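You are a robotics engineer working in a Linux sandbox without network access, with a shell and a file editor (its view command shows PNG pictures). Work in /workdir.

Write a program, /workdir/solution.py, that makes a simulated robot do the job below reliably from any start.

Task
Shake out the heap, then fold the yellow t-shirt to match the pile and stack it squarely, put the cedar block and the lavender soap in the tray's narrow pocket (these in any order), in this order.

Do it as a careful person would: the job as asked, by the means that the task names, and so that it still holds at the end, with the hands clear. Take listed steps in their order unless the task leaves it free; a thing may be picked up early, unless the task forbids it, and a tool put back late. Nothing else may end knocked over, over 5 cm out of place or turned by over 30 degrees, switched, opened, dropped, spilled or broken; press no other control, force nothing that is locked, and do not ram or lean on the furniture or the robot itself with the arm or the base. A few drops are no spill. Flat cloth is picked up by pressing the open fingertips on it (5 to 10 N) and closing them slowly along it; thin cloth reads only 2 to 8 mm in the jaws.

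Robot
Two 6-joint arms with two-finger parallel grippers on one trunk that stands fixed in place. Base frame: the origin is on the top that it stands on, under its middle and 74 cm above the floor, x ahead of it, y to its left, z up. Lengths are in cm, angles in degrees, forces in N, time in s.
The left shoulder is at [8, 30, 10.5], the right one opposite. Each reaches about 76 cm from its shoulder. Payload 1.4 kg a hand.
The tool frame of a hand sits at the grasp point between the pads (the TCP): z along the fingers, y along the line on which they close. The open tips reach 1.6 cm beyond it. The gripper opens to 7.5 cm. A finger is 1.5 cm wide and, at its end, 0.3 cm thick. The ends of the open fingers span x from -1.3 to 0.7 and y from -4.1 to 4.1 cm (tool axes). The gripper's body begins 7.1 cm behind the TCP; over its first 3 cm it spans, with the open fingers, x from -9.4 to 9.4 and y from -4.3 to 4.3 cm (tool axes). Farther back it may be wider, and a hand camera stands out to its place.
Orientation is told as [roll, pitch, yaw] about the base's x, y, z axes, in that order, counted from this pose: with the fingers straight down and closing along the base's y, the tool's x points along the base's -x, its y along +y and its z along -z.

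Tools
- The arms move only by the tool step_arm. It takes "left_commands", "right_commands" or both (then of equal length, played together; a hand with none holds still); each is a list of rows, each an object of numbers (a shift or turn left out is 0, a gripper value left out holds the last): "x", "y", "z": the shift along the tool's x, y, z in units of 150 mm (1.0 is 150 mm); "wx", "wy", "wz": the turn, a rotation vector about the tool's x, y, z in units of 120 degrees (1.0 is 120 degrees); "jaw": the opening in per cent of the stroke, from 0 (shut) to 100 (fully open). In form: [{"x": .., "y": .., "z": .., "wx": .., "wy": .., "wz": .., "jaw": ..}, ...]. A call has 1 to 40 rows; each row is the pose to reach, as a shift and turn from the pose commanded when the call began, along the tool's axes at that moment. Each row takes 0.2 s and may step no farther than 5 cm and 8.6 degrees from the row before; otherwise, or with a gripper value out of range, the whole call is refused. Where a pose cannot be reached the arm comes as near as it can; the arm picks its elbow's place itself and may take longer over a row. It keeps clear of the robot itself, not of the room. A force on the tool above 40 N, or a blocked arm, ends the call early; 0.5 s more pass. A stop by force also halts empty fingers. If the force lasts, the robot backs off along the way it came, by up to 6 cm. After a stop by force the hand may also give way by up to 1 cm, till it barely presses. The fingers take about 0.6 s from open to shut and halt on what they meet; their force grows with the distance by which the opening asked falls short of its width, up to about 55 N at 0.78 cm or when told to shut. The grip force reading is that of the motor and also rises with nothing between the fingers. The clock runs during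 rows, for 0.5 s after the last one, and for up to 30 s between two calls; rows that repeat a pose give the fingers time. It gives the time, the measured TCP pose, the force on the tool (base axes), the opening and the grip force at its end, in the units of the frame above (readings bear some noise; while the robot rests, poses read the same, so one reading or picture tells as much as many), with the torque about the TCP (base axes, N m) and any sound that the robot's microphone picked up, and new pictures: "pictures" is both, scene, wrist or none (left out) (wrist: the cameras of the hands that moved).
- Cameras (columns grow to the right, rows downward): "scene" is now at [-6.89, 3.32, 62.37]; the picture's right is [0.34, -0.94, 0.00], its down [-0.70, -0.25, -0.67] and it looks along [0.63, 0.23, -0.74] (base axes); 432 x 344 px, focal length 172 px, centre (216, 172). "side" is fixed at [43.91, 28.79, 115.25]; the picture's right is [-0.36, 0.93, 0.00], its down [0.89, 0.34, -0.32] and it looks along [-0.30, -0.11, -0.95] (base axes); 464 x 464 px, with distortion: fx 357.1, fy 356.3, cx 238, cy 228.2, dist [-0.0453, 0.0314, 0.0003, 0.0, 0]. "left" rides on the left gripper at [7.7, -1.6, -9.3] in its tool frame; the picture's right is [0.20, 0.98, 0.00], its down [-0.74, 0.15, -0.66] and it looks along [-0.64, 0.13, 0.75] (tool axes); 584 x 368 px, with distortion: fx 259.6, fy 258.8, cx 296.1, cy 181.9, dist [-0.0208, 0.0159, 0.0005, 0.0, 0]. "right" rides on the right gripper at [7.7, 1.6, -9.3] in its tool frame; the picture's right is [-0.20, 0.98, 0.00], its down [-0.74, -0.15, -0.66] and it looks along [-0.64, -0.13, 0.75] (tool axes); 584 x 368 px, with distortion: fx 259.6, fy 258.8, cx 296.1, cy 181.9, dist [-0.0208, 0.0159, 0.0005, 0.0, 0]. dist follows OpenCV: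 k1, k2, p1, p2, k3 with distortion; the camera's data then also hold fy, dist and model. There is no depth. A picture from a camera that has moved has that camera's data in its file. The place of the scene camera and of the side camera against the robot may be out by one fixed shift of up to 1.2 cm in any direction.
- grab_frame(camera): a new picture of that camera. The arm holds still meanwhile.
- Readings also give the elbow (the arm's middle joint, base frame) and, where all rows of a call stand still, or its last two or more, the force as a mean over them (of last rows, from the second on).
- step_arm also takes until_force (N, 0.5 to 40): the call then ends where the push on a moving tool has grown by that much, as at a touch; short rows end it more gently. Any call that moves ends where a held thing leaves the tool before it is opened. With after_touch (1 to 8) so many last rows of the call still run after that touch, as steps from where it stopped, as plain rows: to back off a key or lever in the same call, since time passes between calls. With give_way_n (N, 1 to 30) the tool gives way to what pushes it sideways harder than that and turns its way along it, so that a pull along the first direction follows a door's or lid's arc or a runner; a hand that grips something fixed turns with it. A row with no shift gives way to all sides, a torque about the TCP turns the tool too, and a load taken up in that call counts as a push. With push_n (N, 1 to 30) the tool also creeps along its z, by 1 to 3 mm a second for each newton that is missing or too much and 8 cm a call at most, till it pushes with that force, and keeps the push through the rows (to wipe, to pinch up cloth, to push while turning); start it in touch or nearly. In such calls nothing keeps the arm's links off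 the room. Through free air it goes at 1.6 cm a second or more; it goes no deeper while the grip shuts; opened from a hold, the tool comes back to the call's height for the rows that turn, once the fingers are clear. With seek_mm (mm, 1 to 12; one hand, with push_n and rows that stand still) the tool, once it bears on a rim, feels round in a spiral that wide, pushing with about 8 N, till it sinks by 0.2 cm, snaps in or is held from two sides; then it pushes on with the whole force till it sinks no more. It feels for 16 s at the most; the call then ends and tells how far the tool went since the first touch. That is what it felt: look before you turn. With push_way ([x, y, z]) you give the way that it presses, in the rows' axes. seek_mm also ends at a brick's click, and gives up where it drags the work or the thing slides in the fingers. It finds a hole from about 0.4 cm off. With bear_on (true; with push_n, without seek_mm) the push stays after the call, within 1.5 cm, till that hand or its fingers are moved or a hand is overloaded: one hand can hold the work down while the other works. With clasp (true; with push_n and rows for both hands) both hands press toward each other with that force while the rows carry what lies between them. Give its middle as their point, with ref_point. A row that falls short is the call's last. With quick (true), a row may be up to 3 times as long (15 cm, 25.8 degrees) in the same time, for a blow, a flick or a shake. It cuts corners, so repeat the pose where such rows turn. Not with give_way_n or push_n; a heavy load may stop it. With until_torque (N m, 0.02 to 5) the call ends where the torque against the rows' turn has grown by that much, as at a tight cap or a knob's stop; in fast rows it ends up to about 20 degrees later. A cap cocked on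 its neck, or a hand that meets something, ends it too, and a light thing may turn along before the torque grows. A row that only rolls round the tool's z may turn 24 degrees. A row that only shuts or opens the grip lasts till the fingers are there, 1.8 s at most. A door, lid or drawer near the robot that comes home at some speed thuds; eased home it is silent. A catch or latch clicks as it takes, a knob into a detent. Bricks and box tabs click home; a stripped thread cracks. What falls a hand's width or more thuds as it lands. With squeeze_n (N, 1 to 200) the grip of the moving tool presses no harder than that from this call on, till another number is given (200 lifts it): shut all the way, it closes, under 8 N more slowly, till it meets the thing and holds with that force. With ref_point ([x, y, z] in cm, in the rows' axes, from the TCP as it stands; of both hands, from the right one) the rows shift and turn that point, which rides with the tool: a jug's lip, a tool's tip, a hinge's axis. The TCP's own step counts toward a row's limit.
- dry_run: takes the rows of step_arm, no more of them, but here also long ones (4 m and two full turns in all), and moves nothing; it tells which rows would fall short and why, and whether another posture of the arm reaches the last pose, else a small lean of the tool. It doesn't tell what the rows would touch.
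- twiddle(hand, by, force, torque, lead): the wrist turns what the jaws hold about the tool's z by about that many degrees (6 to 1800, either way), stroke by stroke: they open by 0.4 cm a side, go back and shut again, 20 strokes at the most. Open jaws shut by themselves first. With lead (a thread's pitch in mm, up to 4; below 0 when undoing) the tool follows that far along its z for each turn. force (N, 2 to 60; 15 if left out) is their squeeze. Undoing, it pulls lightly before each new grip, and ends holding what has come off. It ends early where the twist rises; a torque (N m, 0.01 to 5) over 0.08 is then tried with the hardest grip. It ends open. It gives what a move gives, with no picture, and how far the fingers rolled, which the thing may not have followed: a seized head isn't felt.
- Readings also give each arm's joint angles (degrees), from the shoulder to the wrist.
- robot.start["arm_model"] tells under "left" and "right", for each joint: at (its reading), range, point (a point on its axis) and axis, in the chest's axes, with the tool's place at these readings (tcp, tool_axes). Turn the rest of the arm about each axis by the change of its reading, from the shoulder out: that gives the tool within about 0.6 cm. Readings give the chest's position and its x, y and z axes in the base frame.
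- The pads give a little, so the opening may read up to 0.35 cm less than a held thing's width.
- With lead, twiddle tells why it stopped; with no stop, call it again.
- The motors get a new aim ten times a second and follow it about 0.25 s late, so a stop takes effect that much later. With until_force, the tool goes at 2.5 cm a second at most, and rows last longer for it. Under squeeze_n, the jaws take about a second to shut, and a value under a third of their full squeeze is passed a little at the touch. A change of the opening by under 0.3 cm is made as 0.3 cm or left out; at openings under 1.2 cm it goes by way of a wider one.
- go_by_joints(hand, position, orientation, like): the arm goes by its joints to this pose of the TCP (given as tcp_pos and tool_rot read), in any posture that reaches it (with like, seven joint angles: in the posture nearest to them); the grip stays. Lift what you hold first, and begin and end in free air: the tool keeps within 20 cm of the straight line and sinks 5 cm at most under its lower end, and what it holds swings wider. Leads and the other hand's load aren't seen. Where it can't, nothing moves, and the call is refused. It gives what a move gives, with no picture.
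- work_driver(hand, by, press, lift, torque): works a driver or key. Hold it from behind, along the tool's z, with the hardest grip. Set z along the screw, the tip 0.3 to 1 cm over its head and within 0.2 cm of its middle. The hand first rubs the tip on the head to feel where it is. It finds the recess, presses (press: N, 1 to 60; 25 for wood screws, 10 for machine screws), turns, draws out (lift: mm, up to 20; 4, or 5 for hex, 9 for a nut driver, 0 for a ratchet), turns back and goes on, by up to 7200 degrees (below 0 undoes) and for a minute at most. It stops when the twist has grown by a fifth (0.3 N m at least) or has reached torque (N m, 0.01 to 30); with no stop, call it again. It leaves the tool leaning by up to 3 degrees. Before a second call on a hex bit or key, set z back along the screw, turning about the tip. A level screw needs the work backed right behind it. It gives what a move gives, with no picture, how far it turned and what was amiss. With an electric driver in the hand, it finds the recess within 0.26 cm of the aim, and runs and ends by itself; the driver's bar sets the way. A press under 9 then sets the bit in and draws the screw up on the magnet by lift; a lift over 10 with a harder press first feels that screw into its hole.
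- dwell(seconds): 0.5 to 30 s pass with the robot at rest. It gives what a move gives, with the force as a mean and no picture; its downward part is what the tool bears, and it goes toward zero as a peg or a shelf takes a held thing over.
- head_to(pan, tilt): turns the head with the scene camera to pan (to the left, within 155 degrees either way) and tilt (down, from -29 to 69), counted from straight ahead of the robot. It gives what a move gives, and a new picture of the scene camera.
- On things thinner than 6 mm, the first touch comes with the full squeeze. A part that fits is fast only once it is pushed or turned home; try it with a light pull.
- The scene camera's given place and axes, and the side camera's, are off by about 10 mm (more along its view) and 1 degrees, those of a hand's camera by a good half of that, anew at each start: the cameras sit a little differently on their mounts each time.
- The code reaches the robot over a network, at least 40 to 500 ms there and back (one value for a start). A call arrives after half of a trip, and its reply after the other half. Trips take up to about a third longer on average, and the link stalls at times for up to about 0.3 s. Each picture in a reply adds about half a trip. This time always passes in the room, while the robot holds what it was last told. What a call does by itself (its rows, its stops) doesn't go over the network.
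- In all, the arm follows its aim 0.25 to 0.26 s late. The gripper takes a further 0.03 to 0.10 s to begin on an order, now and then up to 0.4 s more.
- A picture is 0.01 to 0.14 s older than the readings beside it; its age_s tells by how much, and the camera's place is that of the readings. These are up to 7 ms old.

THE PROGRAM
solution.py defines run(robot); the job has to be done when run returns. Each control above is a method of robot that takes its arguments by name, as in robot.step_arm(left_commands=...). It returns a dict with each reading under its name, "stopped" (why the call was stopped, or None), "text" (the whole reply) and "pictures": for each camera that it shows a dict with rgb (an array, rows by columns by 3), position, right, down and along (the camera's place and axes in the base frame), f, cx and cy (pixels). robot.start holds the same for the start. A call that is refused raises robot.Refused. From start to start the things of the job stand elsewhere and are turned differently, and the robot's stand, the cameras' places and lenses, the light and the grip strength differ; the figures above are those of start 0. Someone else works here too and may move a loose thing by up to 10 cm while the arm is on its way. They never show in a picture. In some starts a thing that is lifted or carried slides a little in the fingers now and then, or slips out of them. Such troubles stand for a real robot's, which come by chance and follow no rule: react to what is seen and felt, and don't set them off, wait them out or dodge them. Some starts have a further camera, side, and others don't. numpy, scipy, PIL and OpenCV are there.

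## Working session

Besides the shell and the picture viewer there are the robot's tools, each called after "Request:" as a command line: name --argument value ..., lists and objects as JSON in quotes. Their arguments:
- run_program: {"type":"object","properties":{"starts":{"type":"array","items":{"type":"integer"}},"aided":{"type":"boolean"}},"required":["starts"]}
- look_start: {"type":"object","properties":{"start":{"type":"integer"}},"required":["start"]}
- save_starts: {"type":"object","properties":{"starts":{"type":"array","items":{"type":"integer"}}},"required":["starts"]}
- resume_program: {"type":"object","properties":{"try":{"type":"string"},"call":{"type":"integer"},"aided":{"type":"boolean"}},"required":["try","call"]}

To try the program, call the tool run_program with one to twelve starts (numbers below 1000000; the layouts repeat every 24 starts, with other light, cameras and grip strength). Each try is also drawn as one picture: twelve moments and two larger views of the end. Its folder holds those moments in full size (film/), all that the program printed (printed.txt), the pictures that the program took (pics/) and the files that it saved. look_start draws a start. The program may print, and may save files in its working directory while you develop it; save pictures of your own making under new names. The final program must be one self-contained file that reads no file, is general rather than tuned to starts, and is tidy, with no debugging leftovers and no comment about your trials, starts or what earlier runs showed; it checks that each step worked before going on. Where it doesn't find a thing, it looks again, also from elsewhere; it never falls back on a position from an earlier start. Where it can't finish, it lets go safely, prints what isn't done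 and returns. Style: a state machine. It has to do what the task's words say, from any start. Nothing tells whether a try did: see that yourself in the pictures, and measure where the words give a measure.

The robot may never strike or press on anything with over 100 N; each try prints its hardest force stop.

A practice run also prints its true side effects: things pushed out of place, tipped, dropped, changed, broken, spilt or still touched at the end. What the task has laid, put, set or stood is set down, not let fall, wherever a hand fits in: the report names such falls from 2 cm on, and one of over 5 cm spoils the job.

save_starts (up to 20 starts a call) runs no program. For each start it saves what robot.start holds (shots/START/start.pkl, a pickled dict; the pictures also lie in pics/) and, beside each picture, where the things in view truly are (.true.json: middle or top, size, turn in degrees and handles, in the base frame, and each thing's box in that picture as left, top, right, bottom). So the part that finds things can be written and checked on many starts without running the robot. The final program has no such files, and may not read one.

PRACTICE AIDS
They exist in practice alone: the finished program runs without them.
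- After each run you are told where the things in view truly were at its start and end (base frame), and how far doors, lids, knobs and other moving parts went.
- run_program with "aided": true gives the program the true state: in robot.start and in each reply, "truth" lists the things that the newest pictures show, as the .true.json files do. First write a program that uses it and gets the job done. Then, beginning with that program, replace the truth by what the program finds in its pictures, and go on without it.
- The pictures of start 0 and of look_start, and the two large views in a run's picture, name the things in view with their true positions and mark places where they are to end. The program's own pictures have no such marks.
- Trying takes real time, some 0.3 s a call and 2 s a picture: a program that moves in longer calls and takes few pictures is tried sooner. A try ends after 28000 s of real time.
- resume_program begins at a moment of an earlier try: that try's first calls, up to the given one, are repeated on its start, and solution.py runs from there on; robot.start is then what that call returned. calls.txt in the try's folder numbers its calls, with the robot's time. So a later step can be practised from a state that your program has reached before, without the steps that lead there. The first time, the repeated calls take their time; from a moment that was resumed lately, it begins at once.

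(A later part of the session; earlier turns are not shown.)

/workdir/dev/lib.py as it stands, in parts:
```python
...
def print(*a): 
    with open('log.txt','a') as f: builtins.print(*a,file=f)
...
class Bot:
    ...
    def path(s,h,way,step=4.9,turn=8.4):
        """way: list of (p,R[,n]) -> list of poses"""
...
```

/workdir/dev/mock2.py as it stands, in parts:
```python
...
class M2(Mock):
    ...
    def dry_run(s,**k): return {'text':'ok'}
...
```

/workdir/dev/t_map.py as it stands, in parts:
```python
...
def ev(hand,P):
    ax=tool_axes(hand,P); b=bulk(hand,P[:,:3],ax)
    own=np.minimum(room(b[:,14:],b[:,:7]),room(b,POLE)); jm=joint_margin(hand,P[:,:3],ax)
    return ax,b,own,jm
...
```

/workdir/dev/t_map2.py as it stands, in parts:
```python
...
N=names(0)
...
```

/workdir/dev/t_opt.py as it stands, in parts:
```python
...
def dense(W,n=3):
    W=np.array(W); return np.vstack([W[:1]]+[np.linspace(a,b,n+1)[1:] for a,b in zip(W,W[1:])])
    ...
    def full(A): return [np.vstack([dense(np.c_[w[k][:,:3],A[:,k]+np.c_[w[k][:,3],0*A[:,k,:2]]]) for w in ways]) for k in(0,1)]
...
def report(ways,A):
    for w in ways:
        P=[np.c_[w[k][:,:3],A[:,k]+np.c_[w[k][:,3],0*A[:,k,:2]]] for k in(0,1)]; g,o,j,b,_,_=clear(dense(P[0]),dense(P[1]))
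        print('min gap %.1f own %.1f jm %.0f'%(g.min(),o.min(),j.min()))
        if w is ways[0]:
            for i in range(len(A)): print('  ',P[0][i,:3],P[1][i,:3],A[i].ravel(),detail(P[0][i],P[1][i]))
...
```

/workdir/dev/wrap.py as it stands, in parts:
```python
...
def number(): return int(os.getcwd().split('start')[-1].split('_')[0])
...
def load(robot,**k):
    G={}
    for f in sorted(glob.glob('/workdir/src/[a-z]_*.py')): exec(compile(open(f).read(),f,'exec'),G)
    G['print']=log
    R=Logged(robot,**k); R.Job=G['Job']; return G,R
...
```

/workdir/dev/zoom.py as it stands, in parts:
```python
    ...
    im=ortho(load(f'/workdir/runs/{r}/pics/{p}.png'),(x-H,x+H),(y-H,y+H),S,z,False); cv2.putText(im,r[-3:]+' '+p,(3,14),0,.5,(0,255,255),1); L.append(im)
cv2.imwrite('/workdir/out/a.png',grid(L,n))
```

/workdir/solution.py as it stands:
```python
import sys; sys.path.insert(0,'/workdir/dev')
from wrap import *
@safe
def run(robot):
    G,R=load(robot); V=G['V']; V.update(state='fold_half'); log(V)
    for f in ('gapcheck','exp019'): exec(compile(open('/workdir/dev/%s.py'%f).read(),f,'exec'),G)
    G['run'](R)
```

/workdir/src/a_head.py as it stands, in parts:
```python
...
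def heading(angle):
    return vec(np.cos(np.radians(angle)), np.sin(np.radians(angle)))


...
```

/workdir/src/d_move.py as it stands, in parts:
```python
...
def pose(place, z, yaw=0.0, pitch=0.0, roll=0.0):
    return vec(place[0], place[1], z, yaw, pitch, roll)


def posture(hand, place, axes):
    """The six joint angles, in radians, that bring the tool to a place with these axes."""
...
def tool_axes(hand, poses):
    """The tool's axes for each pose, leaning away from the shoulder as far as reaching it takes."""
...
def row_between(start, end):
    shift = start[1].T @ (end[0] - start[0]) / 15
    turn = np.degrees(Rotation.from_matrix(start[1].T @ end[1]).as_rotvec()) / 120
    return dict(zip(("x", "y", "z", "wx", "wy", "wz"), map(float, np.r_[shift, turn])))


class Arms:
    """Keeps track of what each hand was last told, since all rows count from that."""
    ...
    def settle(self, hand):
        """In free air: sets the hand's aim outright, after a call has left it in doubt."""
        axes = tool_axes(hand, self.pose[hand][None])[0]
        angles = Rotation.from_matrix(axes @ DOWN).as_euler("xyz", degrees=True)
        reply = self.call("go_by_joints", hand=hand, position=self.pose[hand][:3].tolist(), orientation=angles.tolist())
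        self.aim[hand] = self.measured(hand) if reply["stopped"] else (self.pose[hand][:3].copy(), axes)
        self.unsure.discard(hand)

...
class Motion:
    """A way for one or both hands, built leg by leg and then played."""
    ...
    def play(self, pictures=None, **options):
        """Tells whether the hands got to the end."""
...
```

```bash
cd /workdir; ls runs/010_start13 runs/012_start13; cat runs/012_start13/solution.py | head -50; head -c 1500 runs/012_start13/log.txt; grep -h "dry" runs/01[345]*/log.txt | awk '{print length($0), $0}' | sort -rn | head -5 | cut -c1-600
```

```text
runs/010_start13:
calls.txt
cmd.json
film
film.png
log.txt
pics
printed.txt
raw.txt
solution.py

runs/012_start13:
calls.txt
cmd.json
film
film.png
log.txt
pics
printed.txt
raw.txt
solution.py
import sys; sys.path.insert(0,'/workdir/dev')
from mot import *
import re
def rowsof(b,h,L):
    p0,R0=b.cmd[h]
    return [dict(zip(('x','y','z','wx','wy','wz'),map(float,np.r_[R0.T@(p-p0)/15,np.degrees(Rot.from_matrix(R0.T@R).as_rotvec())/120]))) for p,R in L]
def Ry(a): return Rot.from_euler('y',a,degrees=True).as_matrix()
def Rx(a): return Rot.from_euler('x',a,degrees=True).as_matrix()
@safe
def run(robot):
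    k=variant(); b=Bot2(robot)
    near,far=(('right','left'),('left','right'))[k%2]
    b.home('right',(28,-12,10,30)); b.home('left',(28,22,10,-30))
    sg={'left':-1,'right':1}
    tilt=(0,25)[k//2]
    for yn in (0,45,90,135):
        out=[]
        for yf in (0,45,90,135):
            xs=np.arange(24,9,-2.)
            def pose(h,x,y,yaw):
                R=Rx(tilt)@rpy(0,0,yaw*sg[h]); return (A(x,y,2.5),easy(h,A(x,y,2.5),R))
            L={near:[pose(near,22,20 if near=='left' else 0,yn)]+[pose(near,x,20,yn) for x in xs],far:[pose(far,42,20 if far=='left' else 0,yf)]+[pose(far,x+15,20,yf) for x in xs]}
            t=robot.dry_run(**{h+'_commands':rowsof(b,h,v) for h,v in L.items()})['text']
            bad=set(int(n) for m in re.findall(r'fall short: row ([\d, ]+)',t) for n in re.findall(r'\d+',m))
            out.append(f"f{yf}:"+''.join('x' if i+2 in bad else '.' for i in range(len(xs)))+('B' if 'body' in t else '')+('O' if 'other arm' in t else '')+('J' if 'joint' in t else ''))
            with open('raw.txt','a') as f: f.write(f'{yn} {yf} '+t+'\n')
        print('near',near,'tilt',tilt,'yaw',yn,*out)
[1] go_by_joints  t=1.2 real=3 
      r [28.13, -11.84, 9.9] [0.5, 0.2, 30.0] F [3.1, 1.9, 0.8] o 7.5 0.1 cmd [ 28. -12.  10.]
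[2] go_by_joints  t=2.4 real=5 
      l [28.01, 21.91, 10.0] [-0.6, 0.7, -29.1] F [2.4, -0.5, 1.2] o 7.5 0.0 cmd [28. 22. 10.]
near right tilt 0 yaw 0 f0:.......xBO f45:.......xB f90:xxxxxxxxBO f135:x.......O
near right tilt 0 yaw 45 f0:.....xxxB f45:.....xxxBO f90:......x.O f135:xxxxxxx.O
near right tilt 0 yaw 90 f0:...xxxxxO f45:x..xxxxxO f90:...xxxx.O f135:...xx...O
near right tilt 0 yaw 135 f0:xxxxxxxxO f45:xxxxxxxxO f90:xxxxxxxxO f135:....xx..O
230    dry left : row 8, 9, 10 (row 8:  the other arm; short by 7.4 cm and 7.0 degrees; another posture of the arm reache / right : row 9 (row 9:  the robot's body; short by 1.2 cm and 0.0 degrees; another posture of the arm reaches t
230    dry left : row 8, 9 (row 8:  the other arm; short by 4.9 cm and 3.0 degrees; another posture of the arm reaches th / right : row 9 (row 9:  the other arm; short by 5.1 cm and 0.0 degrees; another posture of the arm reaches the 
230    dry left : row 8 (row 8:  the other arm; short by 1.3 cm and 1.0 degrees; another posture of the arm reaches the l / right : row 10 (row 10:  the other arm; short by 2.2 cm and 0.0 degrees; another posture of the arm reaches th
230    dry left : row 7, 8, 9, 10 (row 7:  the other arm; short by 4.9 cm and 4.0 degrees; another posture of the arm rea / right : row 9, 10 (row 9:  the other arm; short by 1.2 cm and 0.0 degrees; another posture of the arm reaches 
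230    dry left : row 7, 8, 9 (row 7:  the other arm; short by 7.0 cm and 6.0 degrees; another posture of the arm reaches / right : row 2, 10 (row 2:  the other arm; short by 0.9 cm and 1.0 degrees; another posture of the arm reaches 
```

```bash
cd /workdir; cat > solution.py <<'E'
import sys; sys.path.insert(0,'/workdir/dev')
from wrap import *
import json,re
@safe
def run(robot):
    G,R=load(robot); globals().update({k:G[k] for k in('pose','tool_axes','row_between','Arms','Motion','ASIDE','HANDS')})
    arms=Arms(robot); k=number()//24%12; rng=np.random.default_rng(k); U=rng.uniform
    two=k%3==2 or k==1
    home={'right':pose((26,-18),12),'left':pose((36,16),12) if two else ASIDE['left']}
    Motion(arms,HANDS).by(z=4).to(home,50).play()
    for h in HANDS: arms.settle(h)
    out=[]
    for n in range(110):
        if two:
            y=rng.choice([U(11,19),U(11,19),U(-6,2),U(-25,-17)]); x=U(12,17)
            al=[U(-30,30),U(-30,0),U(-15,0)]; ar=[U(-25,50),U(-10,35),0]
            L=[pose((x+25,y+3),9,*al)]+list(np.linspace(pose((x+25,y+3),3,*al),pose((x+10,y-2),3,*al),16))
            Rr=[pose((x+1.4,y-5*(y>5)),9,*ar)]+list(np.linspace(pose((x+1.4,y-5*(y>5)),3,*ar),pose((x+1.4,y+4*(y>5)),3,*ar),16))
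            ways={'left':np.array(L),'right':np.array(Rr)}
        else:
            if k%3==0: y=U(-27,-14); a=[U(-45,45),U(-20,25),U(-15,20)]
            else: y=U(-8,18); a=[U(-25,70),U(0,42),U(-5,15)]
            z=U(2.5,5) if k%3==0 else U(2.5,12)
            ways={'right':np.array([pose((26,y),9,*a)]+list(np.linspace(pose((24,y),z,*a),pose((6,y),z,*a),19)))}
        t=robot.dry_run(**{h+'_commands':[row_between(arms.aim[h],r) for r in zip(w[:,:3],tool_axes(h,w))] for h,w in ways.items()})['text']
        out.append(dict(ways={h:w.tolist() for h,w in ways.items()},text=t))
    json.dump(out,open('probe.json','w'))
E
python3 dev/mock2.py 61 2>&1 | tail -3; cat /tmp/mock_start61/log.txt 2>/dev/null | tail; ls /tmp/mock_start61
```

```text
mock time 4.5
probe.json
```

Request:
run_program --starts '[13,37,61,85,109,133,157,181,205]' --aided true

```text
start 13: the program ran to its end; ended at 16 s after 113 calls; force stops 0; side effects: none; picture: runs/020_start13/film.png
truly, at the start (base frame, cm): yellow t-shirt middle [30.5, -0.4, 3.2], its own corners (two of the hem, then the upper outer ends) [[37.9, 2.6, 0.1], [31.3, -0.5, 0.1], [22.6, 7.4, 0.1], [38.2, -5.9, 0.1]], the middle of its top edge [21.9, -1.0, 0.5], 21% lying open; cedar block middle [37.9, -25.5, 1.0], turned 116.0 degrees; tray's narrow pocket top [16.3, 53.0, 0.4], turned 90.0 degrees; lavender soap middle [28.1, -23.2, 1.0], turned 97.0 degrees; folded t-shirt middle [33.9, 53.2, 3.6], turned 91.0 degrees; folded t-shirt middle [33.1, 53.1, 1.5], turned 89.0 degrees; drawer tray middle [30.5, 53.0, 1.3], turned 90.0 degrees
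truly, at the end (base frame, cm): yellow t-shirt middle [30.5, -0.4, 3.2], its own corners (two of the hem, then the upper outer ends) [[37.9, 2.6, 0.1], [31.3, -0.5, 0.1], [22.6, 7.4, 0.1], [38.2, -5.9, 0.1]], the middle of its top edge [21.9, -1.0, 0.5], 21% lying open; cedar block middle [37.9, -25.5, 1.0], turned 116.0 degrees; tray's narrow pocket top [16.3, 53.0, 0.4], turned 90.0 degrees; lavender soap middle [28.1, -23.2, 1.0], turned 97.0 degrees; folded t-shirt middle [33.9, 53.2, 3.6], turned 91.0 degrees; drawer tray middle [30.5, 53.0, 1.3], turned 90.0 degrees; folded t-shirt middle [33.1, 53.1, 1.5], turned 89.0 degrees

start 37: the program ran to its end; ended at 14 s after 113 calls; force stops 0; side effects: none; picture: runs/020_start37/film.png
truly, at the start (base frame, cm): yellow t-shirt middle [30.5, -0.4, 3.2], its own corners (two of the hem, then the upper outer ends) [[37.9, 2.6, 0.1], [31.3, -0.5, 0.1], [22.6, 7.4, 0.1], [38.2, -5.9, 0.1]], the middle of its top edge [21.9, -1.0, 0.5], 21% lying open; cedar block middle [37.9, -25.5, 1.0], turned 116.0 degrees; tray's narrow pocket top [16.3, 53.0, 0.4], turned 90.0 degrees; lavender soap middle [28.1, -23.2, 1.0], turned 97.0 degrees; folded t-shirt middle [33.9, 53.2, 3.6], turned 91.0 degrees; folded t-shirt middle [33.1, 53.1, 1.5], turned 89.0 degrees; drawer tray middle [30.5, 53.0, 1.3], turned 90.0 degrees
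truly, at the end (base frame, cm): yellow t-shirt middle [30.5, -0.4, 3.2], its own corners (two of the hem, then the upper outer ends) [[37.9, 2.6, 0.1], [31.3, -0.5, 0.1], [22.6, 7.4, 0.1], [38.2, -5.9, 0.1]], the middle of its top edge [21.9, -1.0, 0.5], 21% lying open; cedar block middle [37.9, -25.5, 1.0], turned 116.0 degrees; tray's narrow pocket top [16.3, 53.0, 0.4], turned 90.0 degrees; lavender soap middle [28.1, -23.2, 1.0], turned 97.0 degrees; folded t-shirt middle [33.9, 53.2, 3.6], turned 91.0 degrees; folded t-shirt middle [33.1, 53.1, 1.5], turned 89.0 degrees; drawer tray middle [30.5, 53.0, 1.3], turned 90.0 degrees

start 61: the program ran to its end; ended at 43 s after 113 calls; force stops 0; side effects: none; picture: runs/020_start61/film.png
truly, at the start (base frame, cm): yellow t-shirt middle [30.5, -0.4, 3.2], its own corners (two of the hem, then the upper outer ends) [[37.9, 2.6, 0.1], [31.3, -0.5, 0.1], [22.6, 7.4, 0.1], [38.2, -5.9, 0.1]], the middle of its top edge [21.9, -1.0, 0.5], 21% lying open; cedar block middle [37.9, -25.5, 1.0], turned 116.0 degrees; tray's narrow pocket top [16.3, 53.0, 0.4], turned 90.0 degrees; lavender soap middle [28.1, -23.2, 1.0], turned 97.0 degrees; folded t-shirt middle [33.9, 53.2, 3.6], turned 91.0 degrees; folded t-shirt middle [33.1, 53.1, 1.5], turned 89.0 degrees; drawer tray middle [30.5, 53.0, 1.3], turned 90.0 degrees
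truly, at the end (base frame, cm): yellow t-shirt middle [30.5, -0.4, 3.2], its own corners (two of the hem, then the upper outer ends) [[37.9, 2.6, 0.1], [31.3, -0.5, 0.1], [22.6, 7.4, 0.1], [38.2, -5.9, 0.1]], the middle of its top edge [21.9, -1.0, 0.5], 21% lying open; cedar block middle [37.9, -25.5, 1.0], turned 116.0 degrees; tray's narrow pocket top [16.3, 53.0, 0.4], turned 90.0 degrees; lavender soap middle [28.1, -23.2, 1.0], turned 97.0 degrees; folded t-shirt middle [33.9, 53.2, 3.6], turned 91.0 degrees; folded t-shirt middle [33.1, 53.1, 1.5], turned 89.0 degrees; drawer tray middle [30.5, 53.0, 1.3], turned 90.0 degrees

start 85: the program ran to its end; ended at 50 s after 113 calls; force stops 0; side effects: none; picture: runs/020_start85/film.png
truly, at the start (base frame, cm): yellow t-shirt middle [30.5, -0.4, 3.2], its own corners (two of the hem, then the upper outer ends) [[37.9, 2.6, 0.1], [31.3, -0.5, 0.1], [22.6, 7.4, 0.1], [38.2, -5.9, 0.1]], the middle of its top edge [21.9, -1.0, 0.5], 21% lying open; cedar block middle [37.9, -25.5, 1.0], turned 116.0 degrees; tray's narrow pocket top [16.3, 53.0, 0.4], turned 90.0 degrees; lavender soap middle [28.1, -23.2, 1.0], turned 97.0 degrees; folded t-shirt middle [33.9, 53.2, 3.6], turned 91.0 degrees; folded t-shirt middle [33.1, 53.1, 1.5], turned 89.0 degrees; drawer tray middle [30.5, 53.0, 1.3], turned 90.0 degrees
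truly, at the end (base frame, cm): yellow t-shirt middle [30.5, -0.4, 3.2], its own corners (two of the hem, then the upper outer ends) [[37.9, 2.6, 0.1], [31.3, -0.5, 0.1], [22.6, 7.4, 0.1], [38.2, -5.9, 0.1]], the middle of its top edge [21.9, -1.0, 0.5], 21% lying open; cedar block middle [37.9, -25.5, 1.0], turned 116.0 degrees; tray's narrow pocket top [16.3, 53.0, 0.4], turned 90.0 degrees; lavender soap middle [28.1, -23.2, 1.0], turned 97.0 degrees; folded t-shirt middle [33.9, 53.2, 3.6], turned 91.0 degrees; drawer tray middle [30.5, 53.0, 1.3], turned 90.0 degrees; folded t-shirt middle [33.1, 53.1, 1.5], turned 89.0 degrees

start 109: the program ran to its end; ended at 16 s after 113 calls; force stops 0; side effects: none; picture: runs/020_start109/film.png
truly, at the start (base frame, cm): yellow t-shirt middle [30.5, -0.4, 3.2], its own corners (two of the hem, then the upper outer ends) [[37.9, 2.6, 0.1], [31.3, -0.5, 0.1], [22.6, 7.4, 0.1], [38.2, -5.9, 0.1]], the middle of its top edge [21.9, -1.0, 0.5], 21% lying open; cedar block middle [37.9, -25.5, 1.0], turned 116.0 degrees; tray's narrow pocket top [16.3, 53.0, 0.4], turned 90.0 degrees; lavender soap middle [28.1, -23.2, 1.0], turned 97.0 degrees; folded t-shirt middle [33.9, 53.2, 3.6], turned 91.0 degrees; folded t-shirt middle [33.1, 53.1, 1.5], turned 89.0 degrees; drawer tray middle [30.5, 53.0, 1.3], turned 90.0 degrees
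truly, at the end (base frame, cm): yellow t-shirt middle [30.5, -0.4, 3.2], its own corners (two of the hem, then the upper outer ends) [[37.9, 2.6, 0.1], [31.3, -0.5, 0.1], [22.6, 7.4, 0.1], [38.2, -5.9, 0.1]], the middle of its top edge [21.9, -1.0, 0.5], 21% lying open; cedar block middle [37.9, -25.5, 1.0], turned 116.0 degrees; tray's narrow pocket top [16.3, 53.0, 0.4], turned 90.0 degrees; lavender soap middle [28.1, -23.2, 1.0], turned 97.0 degrees; folded t-shirt middle [33.9, 53.2, 3.6], turned 91.0 degrees; drawer tray middle [30.5, 53.0, 1.3], turned 90.0 degrees; folded t-shirt middle [33.1, 53.1, 1.5], turned 89.0 degrees

start 133: the program ran to its end; ended at 14 s after 113 calls; force stops 0; side effects: none; picture: runs/020_start133/film.png
truly, at the start (base frame, cm): yellow t-shirt middle [30.5, -0.4, 3.2], its own corners (two of the hem, then the upper outer ends) [[37.9, 2.6, 0.1], [31.3, -0.5, 0.1], [22.6, 7.4, 0.1], [38.2, -5.9, 0.1]], the middle of its top edge [21.9, -1.0, 0.5], 21% lying open; cedar block middle [37.9, -25.5, 1.0], turned 116.0 degrees; tray's narrow pocket top [16.3, 53.0, 0.4], turned 90.0 degrees; lavender soap middle [28.1, -23.2, 1.0], turned 97.0 degrees; folded t-shirt middle [33.9, 53.2, 3.6], turned 91.0 degrees; folded t-shirt middle [33.1, 53.1, 1.5], turned 89.0 degrees; drawer tray middle [30.5, 53.0, 1.3], turned 90.0 degrees
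truly, at the end (base frame, cm): yellow t-shirt middle [30.5, -0.4, 3.2], its own corners (two of the hem, then the upper outer ends) [[37.9, 2.6, 0.1], [31.3, -0.5, 0.1], [22.6, 7.4, 0.1], [38.2, -5.9, 0.1]], the middle of its top edge [21.9, -1.0, 0.5], 21% lying open; cedar block middle [37.9, -25.5, 1.0], turned 116.0 degrees; tray's narrow pocket top [16.3, 53.0, 0.4], turned 90.0 degrees; lavender soap middle [28.1, -23.2, 1.0], turned 97.0 degrees; folded t-shirt middle [33.9, 53.2, 3.6], turned 91.0 degrees; folded t-shirt middle [33.1, 53.1, 1.5], turned 89.0 degrees; drawer tray middle [30.5, 53.0, 1.3], turned 90.0 degrees

start 157: the program ran to its end; ended at 14 s after 113 calls; force stops 0; side effects: none; picture: runs/020_start157/film.png
truly, at the start (base frame, cm): yellow t-shirt middle [30.5, -0.4, 3.2], its own corners (two of the hem, then the upper outer ends) [[37.9, 2.6, 0.1], [31.3, -0.5, 0.1], [22.6, 7.4, 0.1], [38.2, -5.9, 0.1]], the middle of its top edge [21.9, -1.0, 0.5], 21% lying open; cedar block middle [37.9, -25.5, 1.0], turned 116.0 degrees; tray's narrow pocket top [16.3, 53.0, 0.4], turned 90.0 degrees; lavender soap middle [28.1, -23.2, 1.0], turned 97.0 degrees; folded t-shirt middle [33.9, 53.2, 3.6], turned 91.0 degrees; folded t-shirt middle [33.1, 53.1, 1.5], turned 89.0 degrees; drawer tray middle [30.5, 53.0, 1.3], turned 90.0 degrees
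truly, at the end (base frame, cm): yellow t-shirt middle [30.5, -0.4, 3.2], its own corners (two of the hem, then the upper outer ends) [[37.9, 2.6, 0.1], [31.3, -0.5, 0.1], [22.6, 7.4, 0.1], [38.2, -5.9, 0.1]], the middle of its top edge [21.9, -1.0, 0.5], 21% lying open; cedar block middle [37.9, -25.5, 1.0], turned 116.0 degrees; tray's narrow pocket top [16.3, 53.0, 0.4], turned 90.0 degrees; lavender soap middle [28.1, -23.2, 1.0], turned 97.0 degrees; folded t-shirt middle [33.9, 53.2, 3.6], turned 91.0 degrees; drawer tray middle [30.5, 53.0, 1.3], turned 90.0 degrees; folded t-shirt middle [33.1, 53.1, 1.5], turned 89.0 degrees

start 181: the program ran to its end; ended at 37 s after 113 calls; force stops 0; side effects: none; picture: runs/020_start181/film.png
truly, at the start (base frame, cm): yellow t-shirt middle [30.5, -0.4, 3.2], its own corners (two of the hem, then the upper outer ends) [[37.9, 2.6, 0.1], [31.3, -0.5, 0.1], [22.6, 7.4, 0.1], [38.2, -5.9, 0.1]], the middle of its top edge [21.9, -1.0, 0.5], 21% lying open; cedar block middle [37.9, -25.5, 1.0], turned 116.0 degrees; tray's narrow pocket top [16.3, 53.0, 0.4], turned 90.0 degrees; lavender soap middle [28.1, -23.2, 1.0], turned 97.0 degrees; folded t-shirt middle [33.9, 53.2, 3.6], turned 91.0 degrees; folded t-shirt middle [33.1, 53.1, 1.5], turned 89.0 degrees; drawer tray middle [30.5, 53.0, 1.3], turned 90.0 degrees
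truly, at the end (base frame, cm): yellow t-shirt middle [30.5, -0.4, 3.2], its own corners (two of the hem, then the upper outer ends) [[37.9, 2.6, 0.1], [31.3, -0.5, 0.1], [22.6, 7.4, 0.1], [38.2, -5.9, 0.1]], the middle of its top edge [21.9, -1.0, 0.5], 21% lying open; cedar block middle [37.9, -25.5, 1.0], turned 116.0 degrees; tray's narrow pocket top [16.3, 53.0, 0.4], turned 90.0 degrees; lavender soap middle [28.1, -23.2, 1.0], turned 97.0 degrees; folded t-shirt middle [33.9, 53.2, 3.6], turned 91.0 degrees; drawer tray middle [30.5, 53.0, 1.3], turned 90.0 degrees; folded t-shirt middle [33.1, 53.1, 1.5], turned 89.0 degrees

start 205: the program ran to its end; ended at 49 s after 113 calls; force stops 0; side effects: none; picture: runs/020_start205/film.png
truly, at the start (base frame, cm): yellow t-shirt middle [30.5, -0.4, 3.2], its own corners (two of the hem, then the upper outer ends) [[37.9, 2.6, 0.1], [31.3, -0.5, 0.1], [22.6, 7.4, 0.1], [38.2, -5.9, 0.1]], the middle of its top edge [21.9, -1.0, 0.5], 21% lying open; cedar block middle [37.9, -25.5, 1.0], turned 116.0 degrees; tray's narrow pocket top [16.3, 53.0, 0.4], turned 90.0 degrees; lavender soap middle [28.1, -23.2, 1.0], turned 97.0 degrees; folded t-shirt middle [33.9, 53.2, 3.6], turned 91.0 degrees; folded t-shirt middle [33.1, 53.1, 1.5], turned 89.0 degrees; drawer tray middle [30.5, 53.0, 1.3], turned 90.0 degrees
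truly, at the end (base frame, cm): yellow t-shirt middle [30.5, -0.4, 3.2], its own corners (two of the hem, then the upper outer ends) [[37.9, 2.6, 0.1], [31.3, -0.5, 0.1], [22.6, 7.4, 0.1], [38.2, -5.9, 0.1]], the middle of its top edge [21.9, -1.0, 0.5], 21% lying open; cedar block middle [37.9, -25.5, 1.0], turned 116.0 degrees; tray's narrow pocket top [16.3, 53.0, 0.4], turned 90.0 degrees; lavender soap middle [28.1, -23.2, 1.0], turned 97.0 degrees; folded t-shirt middle [33.9, 53.2, 3.6], turned 91.0 degrees; folded t-shirt middle [33.1, 53.1, 1.5], turned 89.0 degrees; drawer tray middle [30.5, 53.0, 1.3], turned 90.0 degrees
```

```bash
cd /workdir/dev; cat > t_probe.py <<'E'
from t_map2 import *
import json,re,collections
S=[]
for f in glob.glob('/workdir/runs/020*/probe.json'):
    for o in json.load(open(f)):
        bad=sorted(set(int(n) for m in re.findall(r'fall short: row ([\d, ]+)',o['text']) for n in re.findall(r'\d+',m)))
        if bad and bad[0]<=2: S.append(('early',o,bad)); continue
        if not bad: S.append(('none',o,bad)); continue
        why=re.findall(r'\(row %d: ([^;]*);'%bad[0],o['text']); S.append((why[0] if why else '?',o,bad))
print(collections.Counter((s[0],len(s[1]['ways'])) for s in S))
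groups=['base','upper','elbow','fore','wrist','m','rail','fing','tip','rod','cam']
def pairs(a,b,Na,Nb):
    D=np.linalg.norm(a[:,None,:3]-b[None,:,:3],axis=-1)-a[:,None,3]-b[None,:,3]; o={}
    for i,x in enumerate(Na):
        for j,y in enumerate(Nb): o[x,y]=min(o.get((x,y),99),D[i,j])
    return o
rec=[]
for why,o,bad in S:
    if why=='early': continue
    W={h:np.array(w) for h,w in o['ways'].items()}; i=bad[0]-2 if bad else len(W['right'])-1
    r=ev('right',W['right'][i:i+1]); b=r[1][0]
    if len(W)==1:
        p=pairs(b[14:],b[:7],N[14:],N[:7]); p.update(pairs(b,POLE,N,['pole']*len(POLE)))
    else:
        p=pairs(ev('left',W['left'][i:i+1])[1][0],b,N,N)
    rec.append((why,len(W),p,W,i,r[3][0]))
for n in(1,2):
    R=[r for r in rec if r[1]==n]
    # lowest value each pair takes in poses that still pass
    lo={k:np.percentile([r[2][k] for r in R],[0,3]) for k in R[0][2]}
    print(n,{'-'.join(k):v.round(1).tolist() for k,v in lo.items() if v[0]<2.5})
    c=collections.defaultdict(list)
    for r in R:
        if 'meet' in r[0] and(n==1 or 'other' in r[0]):
            q={k:v for k,v in r[2].items() if not({'cam','rod'}&set(k))}; k=min(q,key=q.get); c[k].append(q[k])
    for k,v in c.items(): print('  ',k,len(v),np.percentile(v,[0,10,50,90,100]).round(1).tolist())
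import pickle; pickle.dump(rec,open('/tmp/rec.pkl','wb'))
E
python3 t_probe.py
```

```text
Counter({("the arm would meet the robot's body", 1): 431, ('the arm would meet the other arm', 2): 191, ('none', 2): 156, ('none', 1): 106, ('early', 2): 89, ('early', 1): 11, ("the arm would meet the robot's body", 2): 4, ('the arm would meet the other arm', 1): 1, ('joint 6 at its end (1 is at the shoulder)', 1): 1})
1 {'m-base': [2.4, 3.1], 'rail-base': [1.1, 1.9], 'fing-base': [1.6, 2.9], 'tip-base': [1.7, 3.3], 'rod-base': [-1.2, 0.1], 'rod-upper': [1.2, 3.0], 'cam-base': [-2.6, -1.0], 'cam-upper': [-1.8, 0.0], 'elbow-pole': [1.9, 4.1], 'fore-pole': [-4.9, -3.6], 'wrist-pole': [-5.3, -2.2], 'm-pole': [-4.0, -0.3], 'rail-pole': [-2.6, 0.2], 'fing-pole': [-0.3, 1.8], 'tip-pole': [0.7, 2.1], 'rod-pole': [-2.4, -0.3], 'cam-pole': [-4.9, -2.1]}
   ('fore', 'pole') 55 [-4.9, -2.5, 3.9, 6.4, 7.5]
   ('tip', 'pole') 10 [3.0, 3.3, 4.4, 6.2, 6.8]
   ('rail', 'pole') 9 [1.1, 2.0, 2.9, 4.2, 5.2]
   ('wrist', 'pole') 54 [-5.2, -3.2, 1.2, 5.1, 6.7]
   ('elbow', 'pole') 1 [3.2, 3.2, 3.2, 3.2, 3.2]
   ('wrist', 'base') 1 [9.4, 9.4, 9.4, 9.4, 9.4]
   ('rail', 'base') 251 [1.1, 2.2, 3.7, 8.2, 10.0]
   ('tip', 'base') 48 [1.7, 2.5, 5.9, 8.2, 8.7]
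   ('fing', 'base') 3 [4.4, 4.4, 4.5, 5.2, 5.3]
2 {'base-wrist': [0.8, 3.5], 'base-m': [1.8, 5.2], 'base-rail': [1.1, 3.7], 'base-rod': [0.7, 2.7], 'base-cam': [-1.6, 1.3], 'upper-fore': [-0.7, 1.9], 'upper-wrist': [-5.6, -1.1], 'upper-m': [0.0, 3.9], 'upper-rail': [1.0, 4.7], 'upper-rod': [1.7, 4.5], 'upper-cam': [-0.5, 3.1], 'elbow-fore': [-1.0, 2.6], 'elbow-wrist': [0.8, 2.4], 'fore-fore': [-2.1, 0.9], 'fore-wrist': [0.6, 1.7], 'wrist-wrist': [0.1, 1.3], 'wrist-m': [2.3, 4.2], 'm-wrist': [0.7, 2.3], 'm-m': [1.7, 3.5], 'm-rail': [0.9, 1.7], 'rail-m': [0.2, 2.2], 'rail-rail': [-1.2, 0.4], 'fing-m': [2.1, 4.1], 'fing-rail': [-0.2, 1.8], 'tip-rail': [1.7, 3.5], 'rod-wrist': [1.4, 2.3], 'rod-m': [-4.3, -1.3], 'rod-rail': [-3.4, -2.6], 'rod-fing': [0.8, 1.7], 'cam-wrist': [-1.4, -0.9], 'cam-m': [-5.2, -4.0], 'cam-rail': [-4.9, -3.9], 'cam-fing': [-1.0, -0.1], 'cam-rod': [-1.0, 1.3]}
   ('upper', 'wrist') 90 [-1.1, -0.5, 0.3, 2.4, 6.3]
   ('elbow', 'wrist') 13 [0.8, 0.9, 2.1, 3.4, 4.7]
   ('rail', 'rail') 17 [0.5, 1.9, 3.6, 5.1, 5.9]
   ('wrist', 'wrist') 9 [0.1, 0.3, 0.9, 2.0, 4.3]
   ('fore', 'fore') 28 [0.6, 0.8, 1.5, 5.5, 8.0]
   ('fore', 'wrist') 20 [0.6, 1.3, 3.7, 5.4, 7.1]
   ('tip', 'rail') 6 [4.5, 4.6, 5.5, 6.6, 6.7]
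   ('elbow', 'fore') 7 [1.6, 2.2, 3.6, 7.0, 7.6]
   ('rail', 'wrist') 1 [7.0, 7.0, 7.0, 7.0, 7.0]
```

```bash
cd /workdir/dev; cat > t_probe2.py <<'E'
from t_map2 import *
import pickle
rec=pickle.load(open('/tmp/rec.pkl','rb'))
np.set_printoptions(precision=1,suppress=True,linewidth=200)
A=[]
for why,n,p,W,i,jm in rec:
    if n==1 and 'body' in why:
        P=W['right'][i:i+1].copy(); P[0,0]-=0.5; ax=tool_axes('right',P); q=np.degrees(posture('right',P[:,:3],ax))[0]
        w=P[0,:3]-CRANK*ax[0][:,0]-HAND*ax[0][:,2]
        A.append(np.r_[P[0],q,w])
A=np.array(A); import matplotlib
E
python3 - <<'E'
import sys; sys.path.insert(0,'/workdir/dev')
src=open('/workdir/dev/t_probe2.py').read().replace('; import matplotlib','')
exec(src)
B=A[A[:,1]<-13]; C=A[A[:,1]>-13]
for nm,X in(('base',B),('pole',C)):
    print(nm,len(X)); print(' mean',X.mean(0)); print(' std ',X.std(0))
import cv2
im=np.full((900,1400,3),255,np.uint8)
for k,(cx,cy,col) in enumerate(((0,1,3),(12,13,14))):
    for a in A:
        t=(a[col]+45)/115 if col==3 else (a[col]-14)/14
        cv2.circle(im,(int(700*k+100+a[cx]*20),int(300-a[cy]*16)),3,(int(255*(1-t)),0,int(255*t)),-1)
    for x in range(0,26,5): cv2.line(im,(700*k+100+x*20,0),(700*k+100+x*20,900),(200,200,200)); cv2.putText(im,str(x),(700*k+100+x*20,15),0,.5,(0,0,0))
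    for y in range(-35,20,5): cv2.line(im,(700*k,300-y*16),(700*k+700,300-y*16),(200,200,200)); cv2.putText(im,str(y),(700*k,300-y*16),0,.5,(0,0,0))
cv2.imwrite('/workdir/out/a.png',im)
print(B[np.argsort(B[:,1])][::12])
E
```

```text
base 311
 mean [ 13.6 -20.2   3.8  -0.8   2.6   2.3  41.1 -24.6 130.1  74.1  89.7  41.7  16.8 -20.6  19.9]
 std  [ 4.   3.6  0.7 25.2 12.9 10.3 22.3 13.   6.2  6.4 12.1 30.   4.7  4.8  1.2]
pole 120
 mean [ 10.4   2.4   6.4  23.7  24.4   5.3  85.3   3.6 103.1  54.7  73.1  58.5   8.6  -0.8  22.1]
 std  [ 3.4  6.6  2.6 29.1 12.5  5.3  7.6 14.7 18.8 23.6 14.4 30.9  3.7  6.3  3.1]
[[ 19.5 -27.    4.7  42.6  -6.6  -4.   25.1 -13.3 122.1  76.3  84.2 -17.5  23.3 -21.9  20.7]
 [ 21.5 -26.3   4.9   1.4   4.6  13.7  -0.6 -17.8 123.8  70.  103.8  -2.1  24.7 -30.2  21.3]
 [ 12.5 -25.5   3.6   7.4   2.7 -10.9  39.9 -30.6 133.7  80.6  79.4  33.1  15.7 -21.9  20.1]
 [ 17.5 -25.    3.4 -39.8   0.7  12.1  -1.5 -35.3 136.7  70.6  99.   38.9  18.5 -30.3  19.8]
 [ 23.5 -24.5   3.8  33.   15.4   8.4  10.3 -18.8 125.8  62.  103.7 -22.6  24.7 -26.6  20.9]
 [ 10.5 -23.9   2.6  13.1 -17.4 -12.7  43.3  -8.3 129.1  80.5  87.5  28.8  18.5 -18.2  16.8]
 [ 12.5 -23.4   3.    5.6  -2.    6.5  24.1 -31.2 135.7  75.3  96.8  18.6  17.6 -24.8  19.4]
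 [ 16.5 -22.8   3.  -27.9   5.2  17.1   8.1 -42.6 140.7  67.6 100.8  36.6  16.8 -28.5  19.2]
 [ 10.5 -22.2   4.3   2.3 -12.7 -11.2  42.8 -14.1 126.9  84.   89.6  39.4  18.2 -18.7  19.2]
 [ 19.5 -21.9   4.4  33.6   1.3  16.9  18.  -10.2 120.3  73.4 106.6 -16.3  25.6 -23.7  20.4]
 [ 17.5 -21.4   4.3  26.7   7.1  -3.1  38.4 -23.5 127.3  69.9  85.5  11.7  19.1 -19.6  21.4]
 [ 17.5 -20.7   4.9 -28.6  23.7  16.4  41.3 -51.7 139.1  68.2  74.6  63.1  13.2 -23.7  21.3]
 [ 10.5 -20.2   2.8   4.9 -11.1   2.3  39.1 -19.3 132.2  75.   98.1  33.8  18.  -20.2  18.3]
 [ 13.5 -20.    3.6 -35.4  19.  -10.1  57.8 -20.2 127.5  84.4  71.9  96.7  14.2 -16.9  20.5]
 [  8.5 -19.5   2.7  32.5  -8.5   8.   52.1 -20.6 132.7  73.3 100.4  19.7  15.5 -17.9  18.4]
 [ 10.5 -19.3   4.    5.9 -12.9  19.7  24.9 -23.9 134.9  74.6 112.8  20.2  18.8 -24.1  18.3]
 [ 17.5 -18.8   3.7  38.4  -0.2  18.4  28.3  -8.9 121.5  71.  108.1 -10.7  24.3 -20.2  19.5]
 [ 14.5 -18.3   2.8 -27.   22.4  -2.2  63.1 -24.2 131.2  75.4  67.6  91.   12.8 -16.7  19.8]
 [ 10.5 -17.8   4.3   8.  -18.3  -5.4  48.   -4.5 120.8  81.3  97.4  38.   19.6 -14.9  18.6]
 [  8.5 -17.1   3.5  34.1 -15.4  14.7  49.8 -10.1 127.   73.9 108.3  16.   17.9 -15.9  17.8]
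 [ 11.5 -16.8   4.3 -28.6 -17.7  -1.2  33.4 -16.5 129.3  76.8 105.   60.5  19.8 -20.9  18.8]
 [  9.5 -16.5   2.6  10.1  -6.4  12.5  47.4 -24.3 135.   66.6 103.8  38.3  16.2 -18.9  18.2]
 [  8.5 -16.1   4.6  23.2  11.1  17.   60.7 -43.6 137.3  67.3  96.8  37.   11.6 -20.1  21. ]
 [ 11.5 -15.4   4.3 -27.   -1.3  10.   49.4 -34.8 134.5  70.9  93.6  76.8  14.5 -20.1  20.6]
 [  9.5 -15.    4.6 -28.1 -13.3 -14.6  50.   -7.3 121.5  83.   99.6  74.9  18.5 -15.1  19.3]
 [  9.5 -14.6   2.8  -9.  -11.6  -4.5  54.   -9.4 125.5  73.2  98.3  61.9  17.3 -14.5  18.1]]
```

View /workdir/out/a.png

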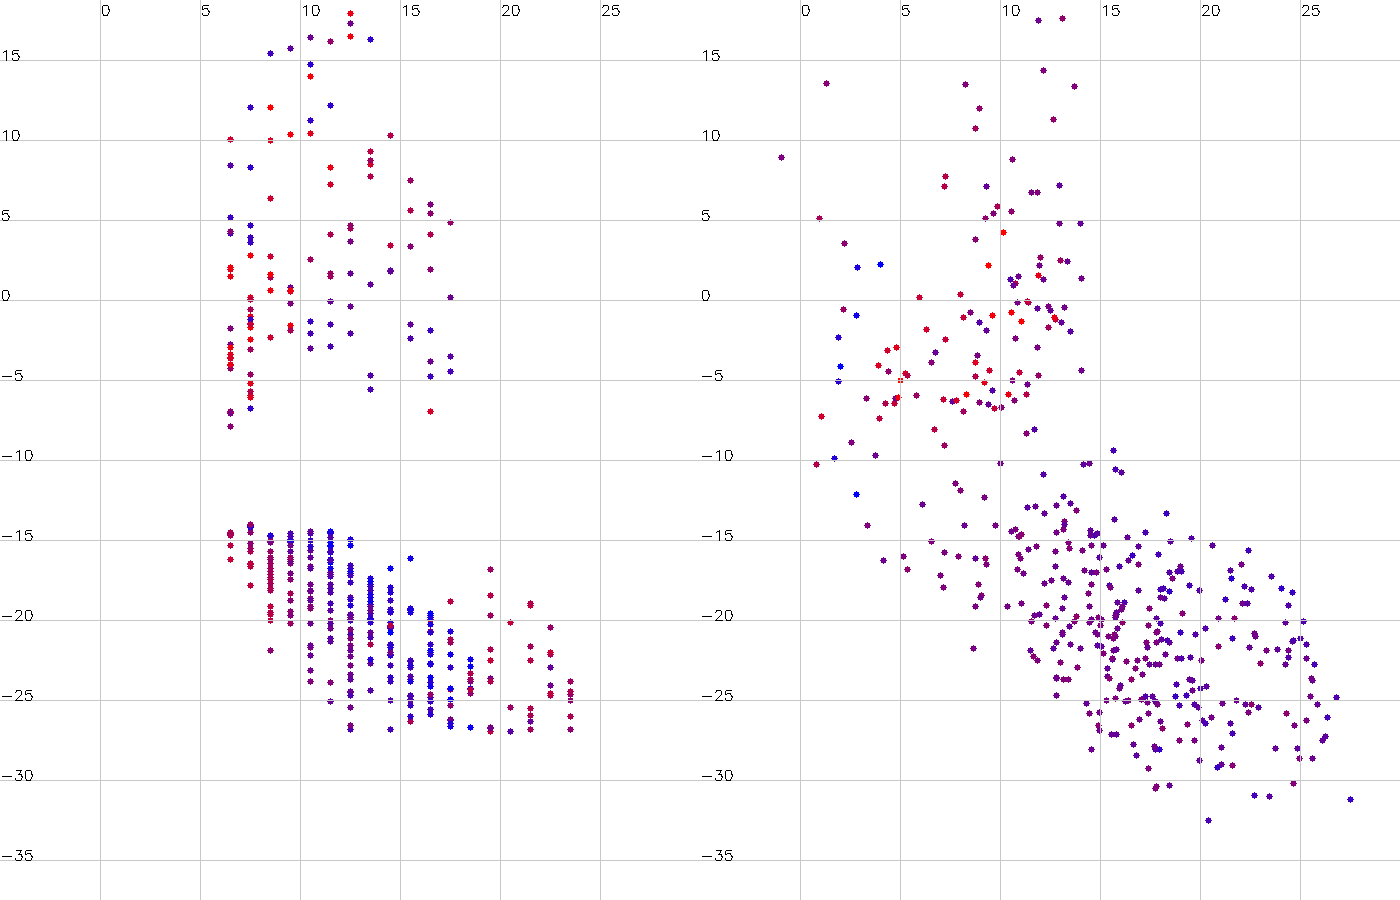

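```bash
cd /workdir/dev; cat > limit.py <<'E'
"""GP fit of the planner's least x for the right hand (run 020): limit(y,z,yaw,pitch,roll)"""
import pickle,numpy as np,shutil,os
if not os.path.exists('/workdir/dev/rec.pkl'): shutil.copy('/tmp/rec.pkl','/workdir/dev/rec.pkl')
_r=[r for r in pickle.load(open('/workdir/dev/rec.pkl','rb')) if r[1]==1 and ('body' in r[0] or r[0]=='none')]
_X=np.array([r[3]['right'][r[4]] for r in _r]); _y=_X[:,0]-0.5; _X=_X[:,1:]
_L=np.array([8,14,25,35,35.])
_k=lambda A,B: (lambda d:(1+1.732*d)*np.exp(-1.732*d))(np.linalg.norm((A[:,None]-B[None])/_L,axis=-1))*16
_Ki=np.linalg.inv(_k(_X,_X)+0.3*np.eye(len(_X))); _a=_Ki@(_y-11)
def limit(P): P=np.atleast_2d(np.array(P,float)); return 11+_k(P,_X)@_a
if __name__=='__main__':
    print('LOO rms',np.sqrt(np.mean((_a/np.diag(_Ki))**2)))
    np.set_printoptions(precision=0,suppress=True,linewidth=200)
    yaws=np.arange(-30,61,10)
    for y,z,ps,rolls in((-24,4,(-15,0,15),(-10,0)),(-20,4,(-15,0,15),(0,)),(-4,3,(10,20,30,40),(0,)),(4,10,(10,20,30),(0,)),(10,8,(10,20,30),(0,)),(15,3,(0,10,20,30,40),(0,))):
        print('y',y,'yaws',yaws)
        for r in rolls:
            for p in ps: print('    pitch %3d roll %3d'%(p,r),limit([(y,z,w,p,r) for w in yaws]))
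E
python3 limit.py
```

```text
LOO rms 1.7353596913198701
y -24 yaws [-30 -20 -10   0  10  20  30  40  50  60]
    pitch -15 roll -10 [14. 13. 12. 11. 11. 12. 15. 18. 19. 18.]
    pitch   0 roll -10 [15. 14. 13. 12. 11. 16. 20. 22. 23. 20.]
    pitch  15 roll -10 [16. 15. 15. 15. 17. 21. 24. 25. 23. 20.]
    pitch -15 roll   0 [15. 14. 13. 12. 12. 15. 16. 18. 18. 17.]
    pitch   0 roll   0 [16. 15. 14. 14. 13. 17. 20. 21. 21. 19.]
    pitch  15 roll   0 [17. 16. 15. 18. 20. 23. 25. 24. 22. 19.]
y -20 yaws [-30 -20 -10   0  10  20  30  40  50  60]
    pitch -15 roll   0 [13. 13. 12. 11. 10. 10.  9.  9. 13. 14.]
    pitch   0 roll   0 [15. 14. 13. 12. 10. 11. 13. 14. 17. 16.]
    pitch  15 roll   0 [15. 15. 14. 13. 12. 15. 20. 22. 20. 17.]
y -4 yaws [-30 -20 -10   0  10  20  30  40  50  60]
    pitch  10 roll   0 [11. 12. 12. 10.  8.  8.  9.  9.  9.  9.]
    pitch  20 roll   0 [12. 14. 14. 12.  9.  8.  9.  9.  9.  9.]
    pitch  30 roll   0 [14. 16. 17. 15. 12. 10.  9. 10. 10.  9.]
    pitch  40 roll   0 [15. 17. 18. 17. 14. 11. 11. 11. 12. 11.]
y 4 yaws [-30 -20 -10   0  10  20  30  40  50  60]
    pitch  10 roll   0 [7. 6. 6. 7. 6. 7. 8. 6. 5. 6.]
    pitch  20 roll   0 [ 8.  7.  6.  7.  6.  8. 10.  7.  5.  6.]
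    pitch  30 roll   0 [ 9.  8.  7.  8.  7. 10. 12.  9.  6.  6.]
y 10 yaws [-30 -20 -10   0  10  20  30  40  50  60]
    pitch  10 roll   0 [6. 5. 5. 4. 4. 3. 3. 5. 7. 7.]
    pitch  20 roll   0 [7. 5. 5. 3. 3. 3. 4. 8. 9. 8.]
    pitch  30 roll   0 [10.  7.  5.  3.  3.  5.  7. 11. 11. 10.]
y 15 yaws [-30 -20 -10   0  10  20  30  40  50  60]
    pitch   0 roll   0 [ 7.  7.  8. 10.  9.  8.  7.  7.  9. 10.]
    pitch  10 roll   0 [ 7.  6.  7.  9. 10.  8.  7.  7.  9. 11.]
    pitch  20 roll   0 [ 8.  7.  7.  9. 10.  9.  8.  8. 10. 12.]
    pitch  30 roll   0 [10.  8.  7.  8. 10. 10.  8.  8. 11. 12.]
    pitch  40 roll   0 [13. 11.  9.  8.  9.  9.  8.  8. 11. 12.]
```

```bash
cd /workdir/dev; cat > t_chk.py <<'E'
from t_opt import *
from limit import limit
def rep2(ways,A):
    for w in ways:
        P=[dense(np.c_[w[k][:,:3],A[:,k]+np.c_[w[k][:,3],0*A[:,k,:2]]]) for k in(0,1)]
        l,r=ev('left',P[0]),ev('right',P[1]); a,b=l[1],r[1]
        D=np.linalg.norm(a[:,:,None,:3]-b[:,None,:,:3],axis=-1)-a[:,:,None,3]-b[:,None,:,3]
        cam=np.isin(N,['cam','rod']); C=cam[:,None]|cam[None]; up=(np.array(N)=='upper')[:,None]&(np.array(N)=='wrist')[None]
        f=lambda v:'%.1f@%.1f'%(v.min(),v.argmin()/3)
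        print('cam',f(D[:,C].min(1)),'upper',f(D[:,up].min(1)),'rest',f(D[:,~C&~up].min(1)),'own',f(P[1][:,0]-limit(P[1][:,1:])+9*(P[1][:,2]>13)),'jm',f(np.minimum(l[3],r[3])),'ownL',f(l[2]))
if __name__=='__main__':
  ways=[]
  for x,dy in((12.5,0),(12.5,2),(12.5,-2),(16,1),(16,-2)):
    ys=np.array([15,10,-2,-14,-19.5,-23.5])+dy; zs=[2.4,10,15.5,11,4,4]
    ways.append([np.c_[np.full(6,x+d),ys,zs,np.zeros(6)] for d in(17.5,1.4)])
  A=np.array([[(15,-28,0),(20,22,0)],[(5,-27,-15),(20,22,5)],[(-5,-25,-25),(15,18,5)],[(-20,-22,-25),(10,8,0)],[(-30,-20,-25),(6,0,-5)],[(-30,-20,-30),(6,-5,-8)]],float)
  rep2(ways,A); report(ways[:1],A)
  ways=[]
  for x,dy,px,py in((12.5,0,32.7,15.5),(12.5,-2,31.5,17),(16,1,34,14.5),(12.5,2,32,14)):
    M=np.array([(x+9.45,-4+dy,2.4,0),(x+10.5,-6+dy,9,0),(x+12,-11+dy,18,10),(25,-12+dy,26,30),(22,-2,27.5,70),(px-14,py,26.5,90),(px-8,py,24,90),(px+2,py,17,90),(px+7.5,py,9.5,90),(px+9.5,py,8,90),(px+13.5,py,8.5,90)])
    ways.append([np.c_[M[:,:2]+s*8.1*np.array([heading(a) for a in M[:,3]]),M[:,2:]] for s in(1,-1)])
  A=[[(10,-25,0),(22,24,0)],[(5,-25,-15),(20,26,0)],[(-5,-20,-30),(10,30,0)],[(-10,-10,-35),(0,33,5)],[(-15,0,-35),(-5,33,5)],[(-20,10,-35),(-5,30,5)],[(-20,0,-30),(-10,30,5)],[(-20,-10,-20),(-10,28,5)],[(-10,-22,0),(-8,25,0)],[(-8,-25,8),(-5,25,0)],[(-8,-25,8),(-5,25,0)]]
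  rep2(ways,np.array(A,float))
E
python3 t_chk.py
```

```text
cam 4.0@2.7 upper -0.5@0.0 rest 3.9@1.0 own 2.9@4.0 jm 2.5@4.0 ownL 11.4@1.0
cam 3.3@4.0 upper -1.8@0.0 rest 3.1@1.0 own 1.9@0.0 jm 2.4@4.7 ownL 10.7@1.0
cam 4.0@1.7 upper 0.8@0.0 rest 4.7@0.7 own 1.5@5.0 jm 3.0@1.3 ownL 12.1@1.0
cam 3.5@1.3 upper -1.9@0.0 rest 1.9@0.7 own 6.2@0.0 jm 2.8@4.7 ownL 11.1@1.0
cam 3.6@1.3 upper 0.3@0.0 rest 2.8@0.7 own 5.0@5.0 jm 2.5@4.7 ownL 12.0@1.0
min gap -0.5 own -1.4 jm 3
   [30. 15.  2.] [14. 15.  2.] [ 15. -28.   0.  20.  22.   0.] upper-wrist -0.5, cam-rail 5.4, upper-rail 5.8 | own 12.6 3.3 | jm 12 32 point [-27.  -7.] [21.  7.]
   [30. 10. 10.] [14. 10. 10.] [  5. -27. -15.  20.  22.   5.] elbow-wrist 3.9, upper-wrist 4.4, cam-rail 4.5 | own 11.4 0.9 | jm 4 30 point [-24. -17.] [19. 12.]
   [30. -2. 16.] [14. -2. 16.] [ -5. -25. -25.  15.  18.   5.] cam-rail 4.1, cam-m 6.3, cam-wrist 7.2 | own 13.7 1.5 | jm 3 19 point [-22. -27.] [16.  9.]
   [ 30. -14.  11.] [ 14. -14.  11.] [-20. -22. -25.  10.   8.   0.] cam-rail 4.2, cam-wrist 4.9, cam-m 5.9 | own 15.0 8.7 | jm 3 17 point [-20. -30.] [8. 1.]
   [ 30. -20.   4.] [ 14. -20.   4.] [-30. -20. -25.   6.   0.  -5.] cam-wrist 4.0, cam-rail 4.8, rod-wrist 5.9 | own 16.2 2.8 | jm 3 26 point [-18. -34.] [ 1. -5.]
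   [ 30. -24.   4.] [ 14. -24.   4.] [-30. -20. -30.   6.  -5.  -8.] cam-wrist 4.7, cam-rail 5.4, rod-wrist 5.5 | own 15.9 0.2 | jm 3 22 point [-19. -43.] [-4. -8.]
cam 4.4@8.0 upper 10.0@0.0 rest 8.6@0.0 own 4.7@0.0 jm 3.0@5.0 ownL 9.8@4.3
cam 4.4@8.0 upper 11.0@0.0 rest 9.1@0.0 own 6.0@0.0 jm 0.6@5.0 ownL 9.6@4.3
cam 4.1@0.3 upper 8.7@0.0 rest 6.8@0.0 own 7.4@0.0 jm 2.0@9.7 ownL 10.0@4.3
cam 4.4@8.0 upper 9.1@0.0 rest 8.1@0.0 own 2.9@0.0 jm 3.0@1.0 ownL 9.3@4.3
```

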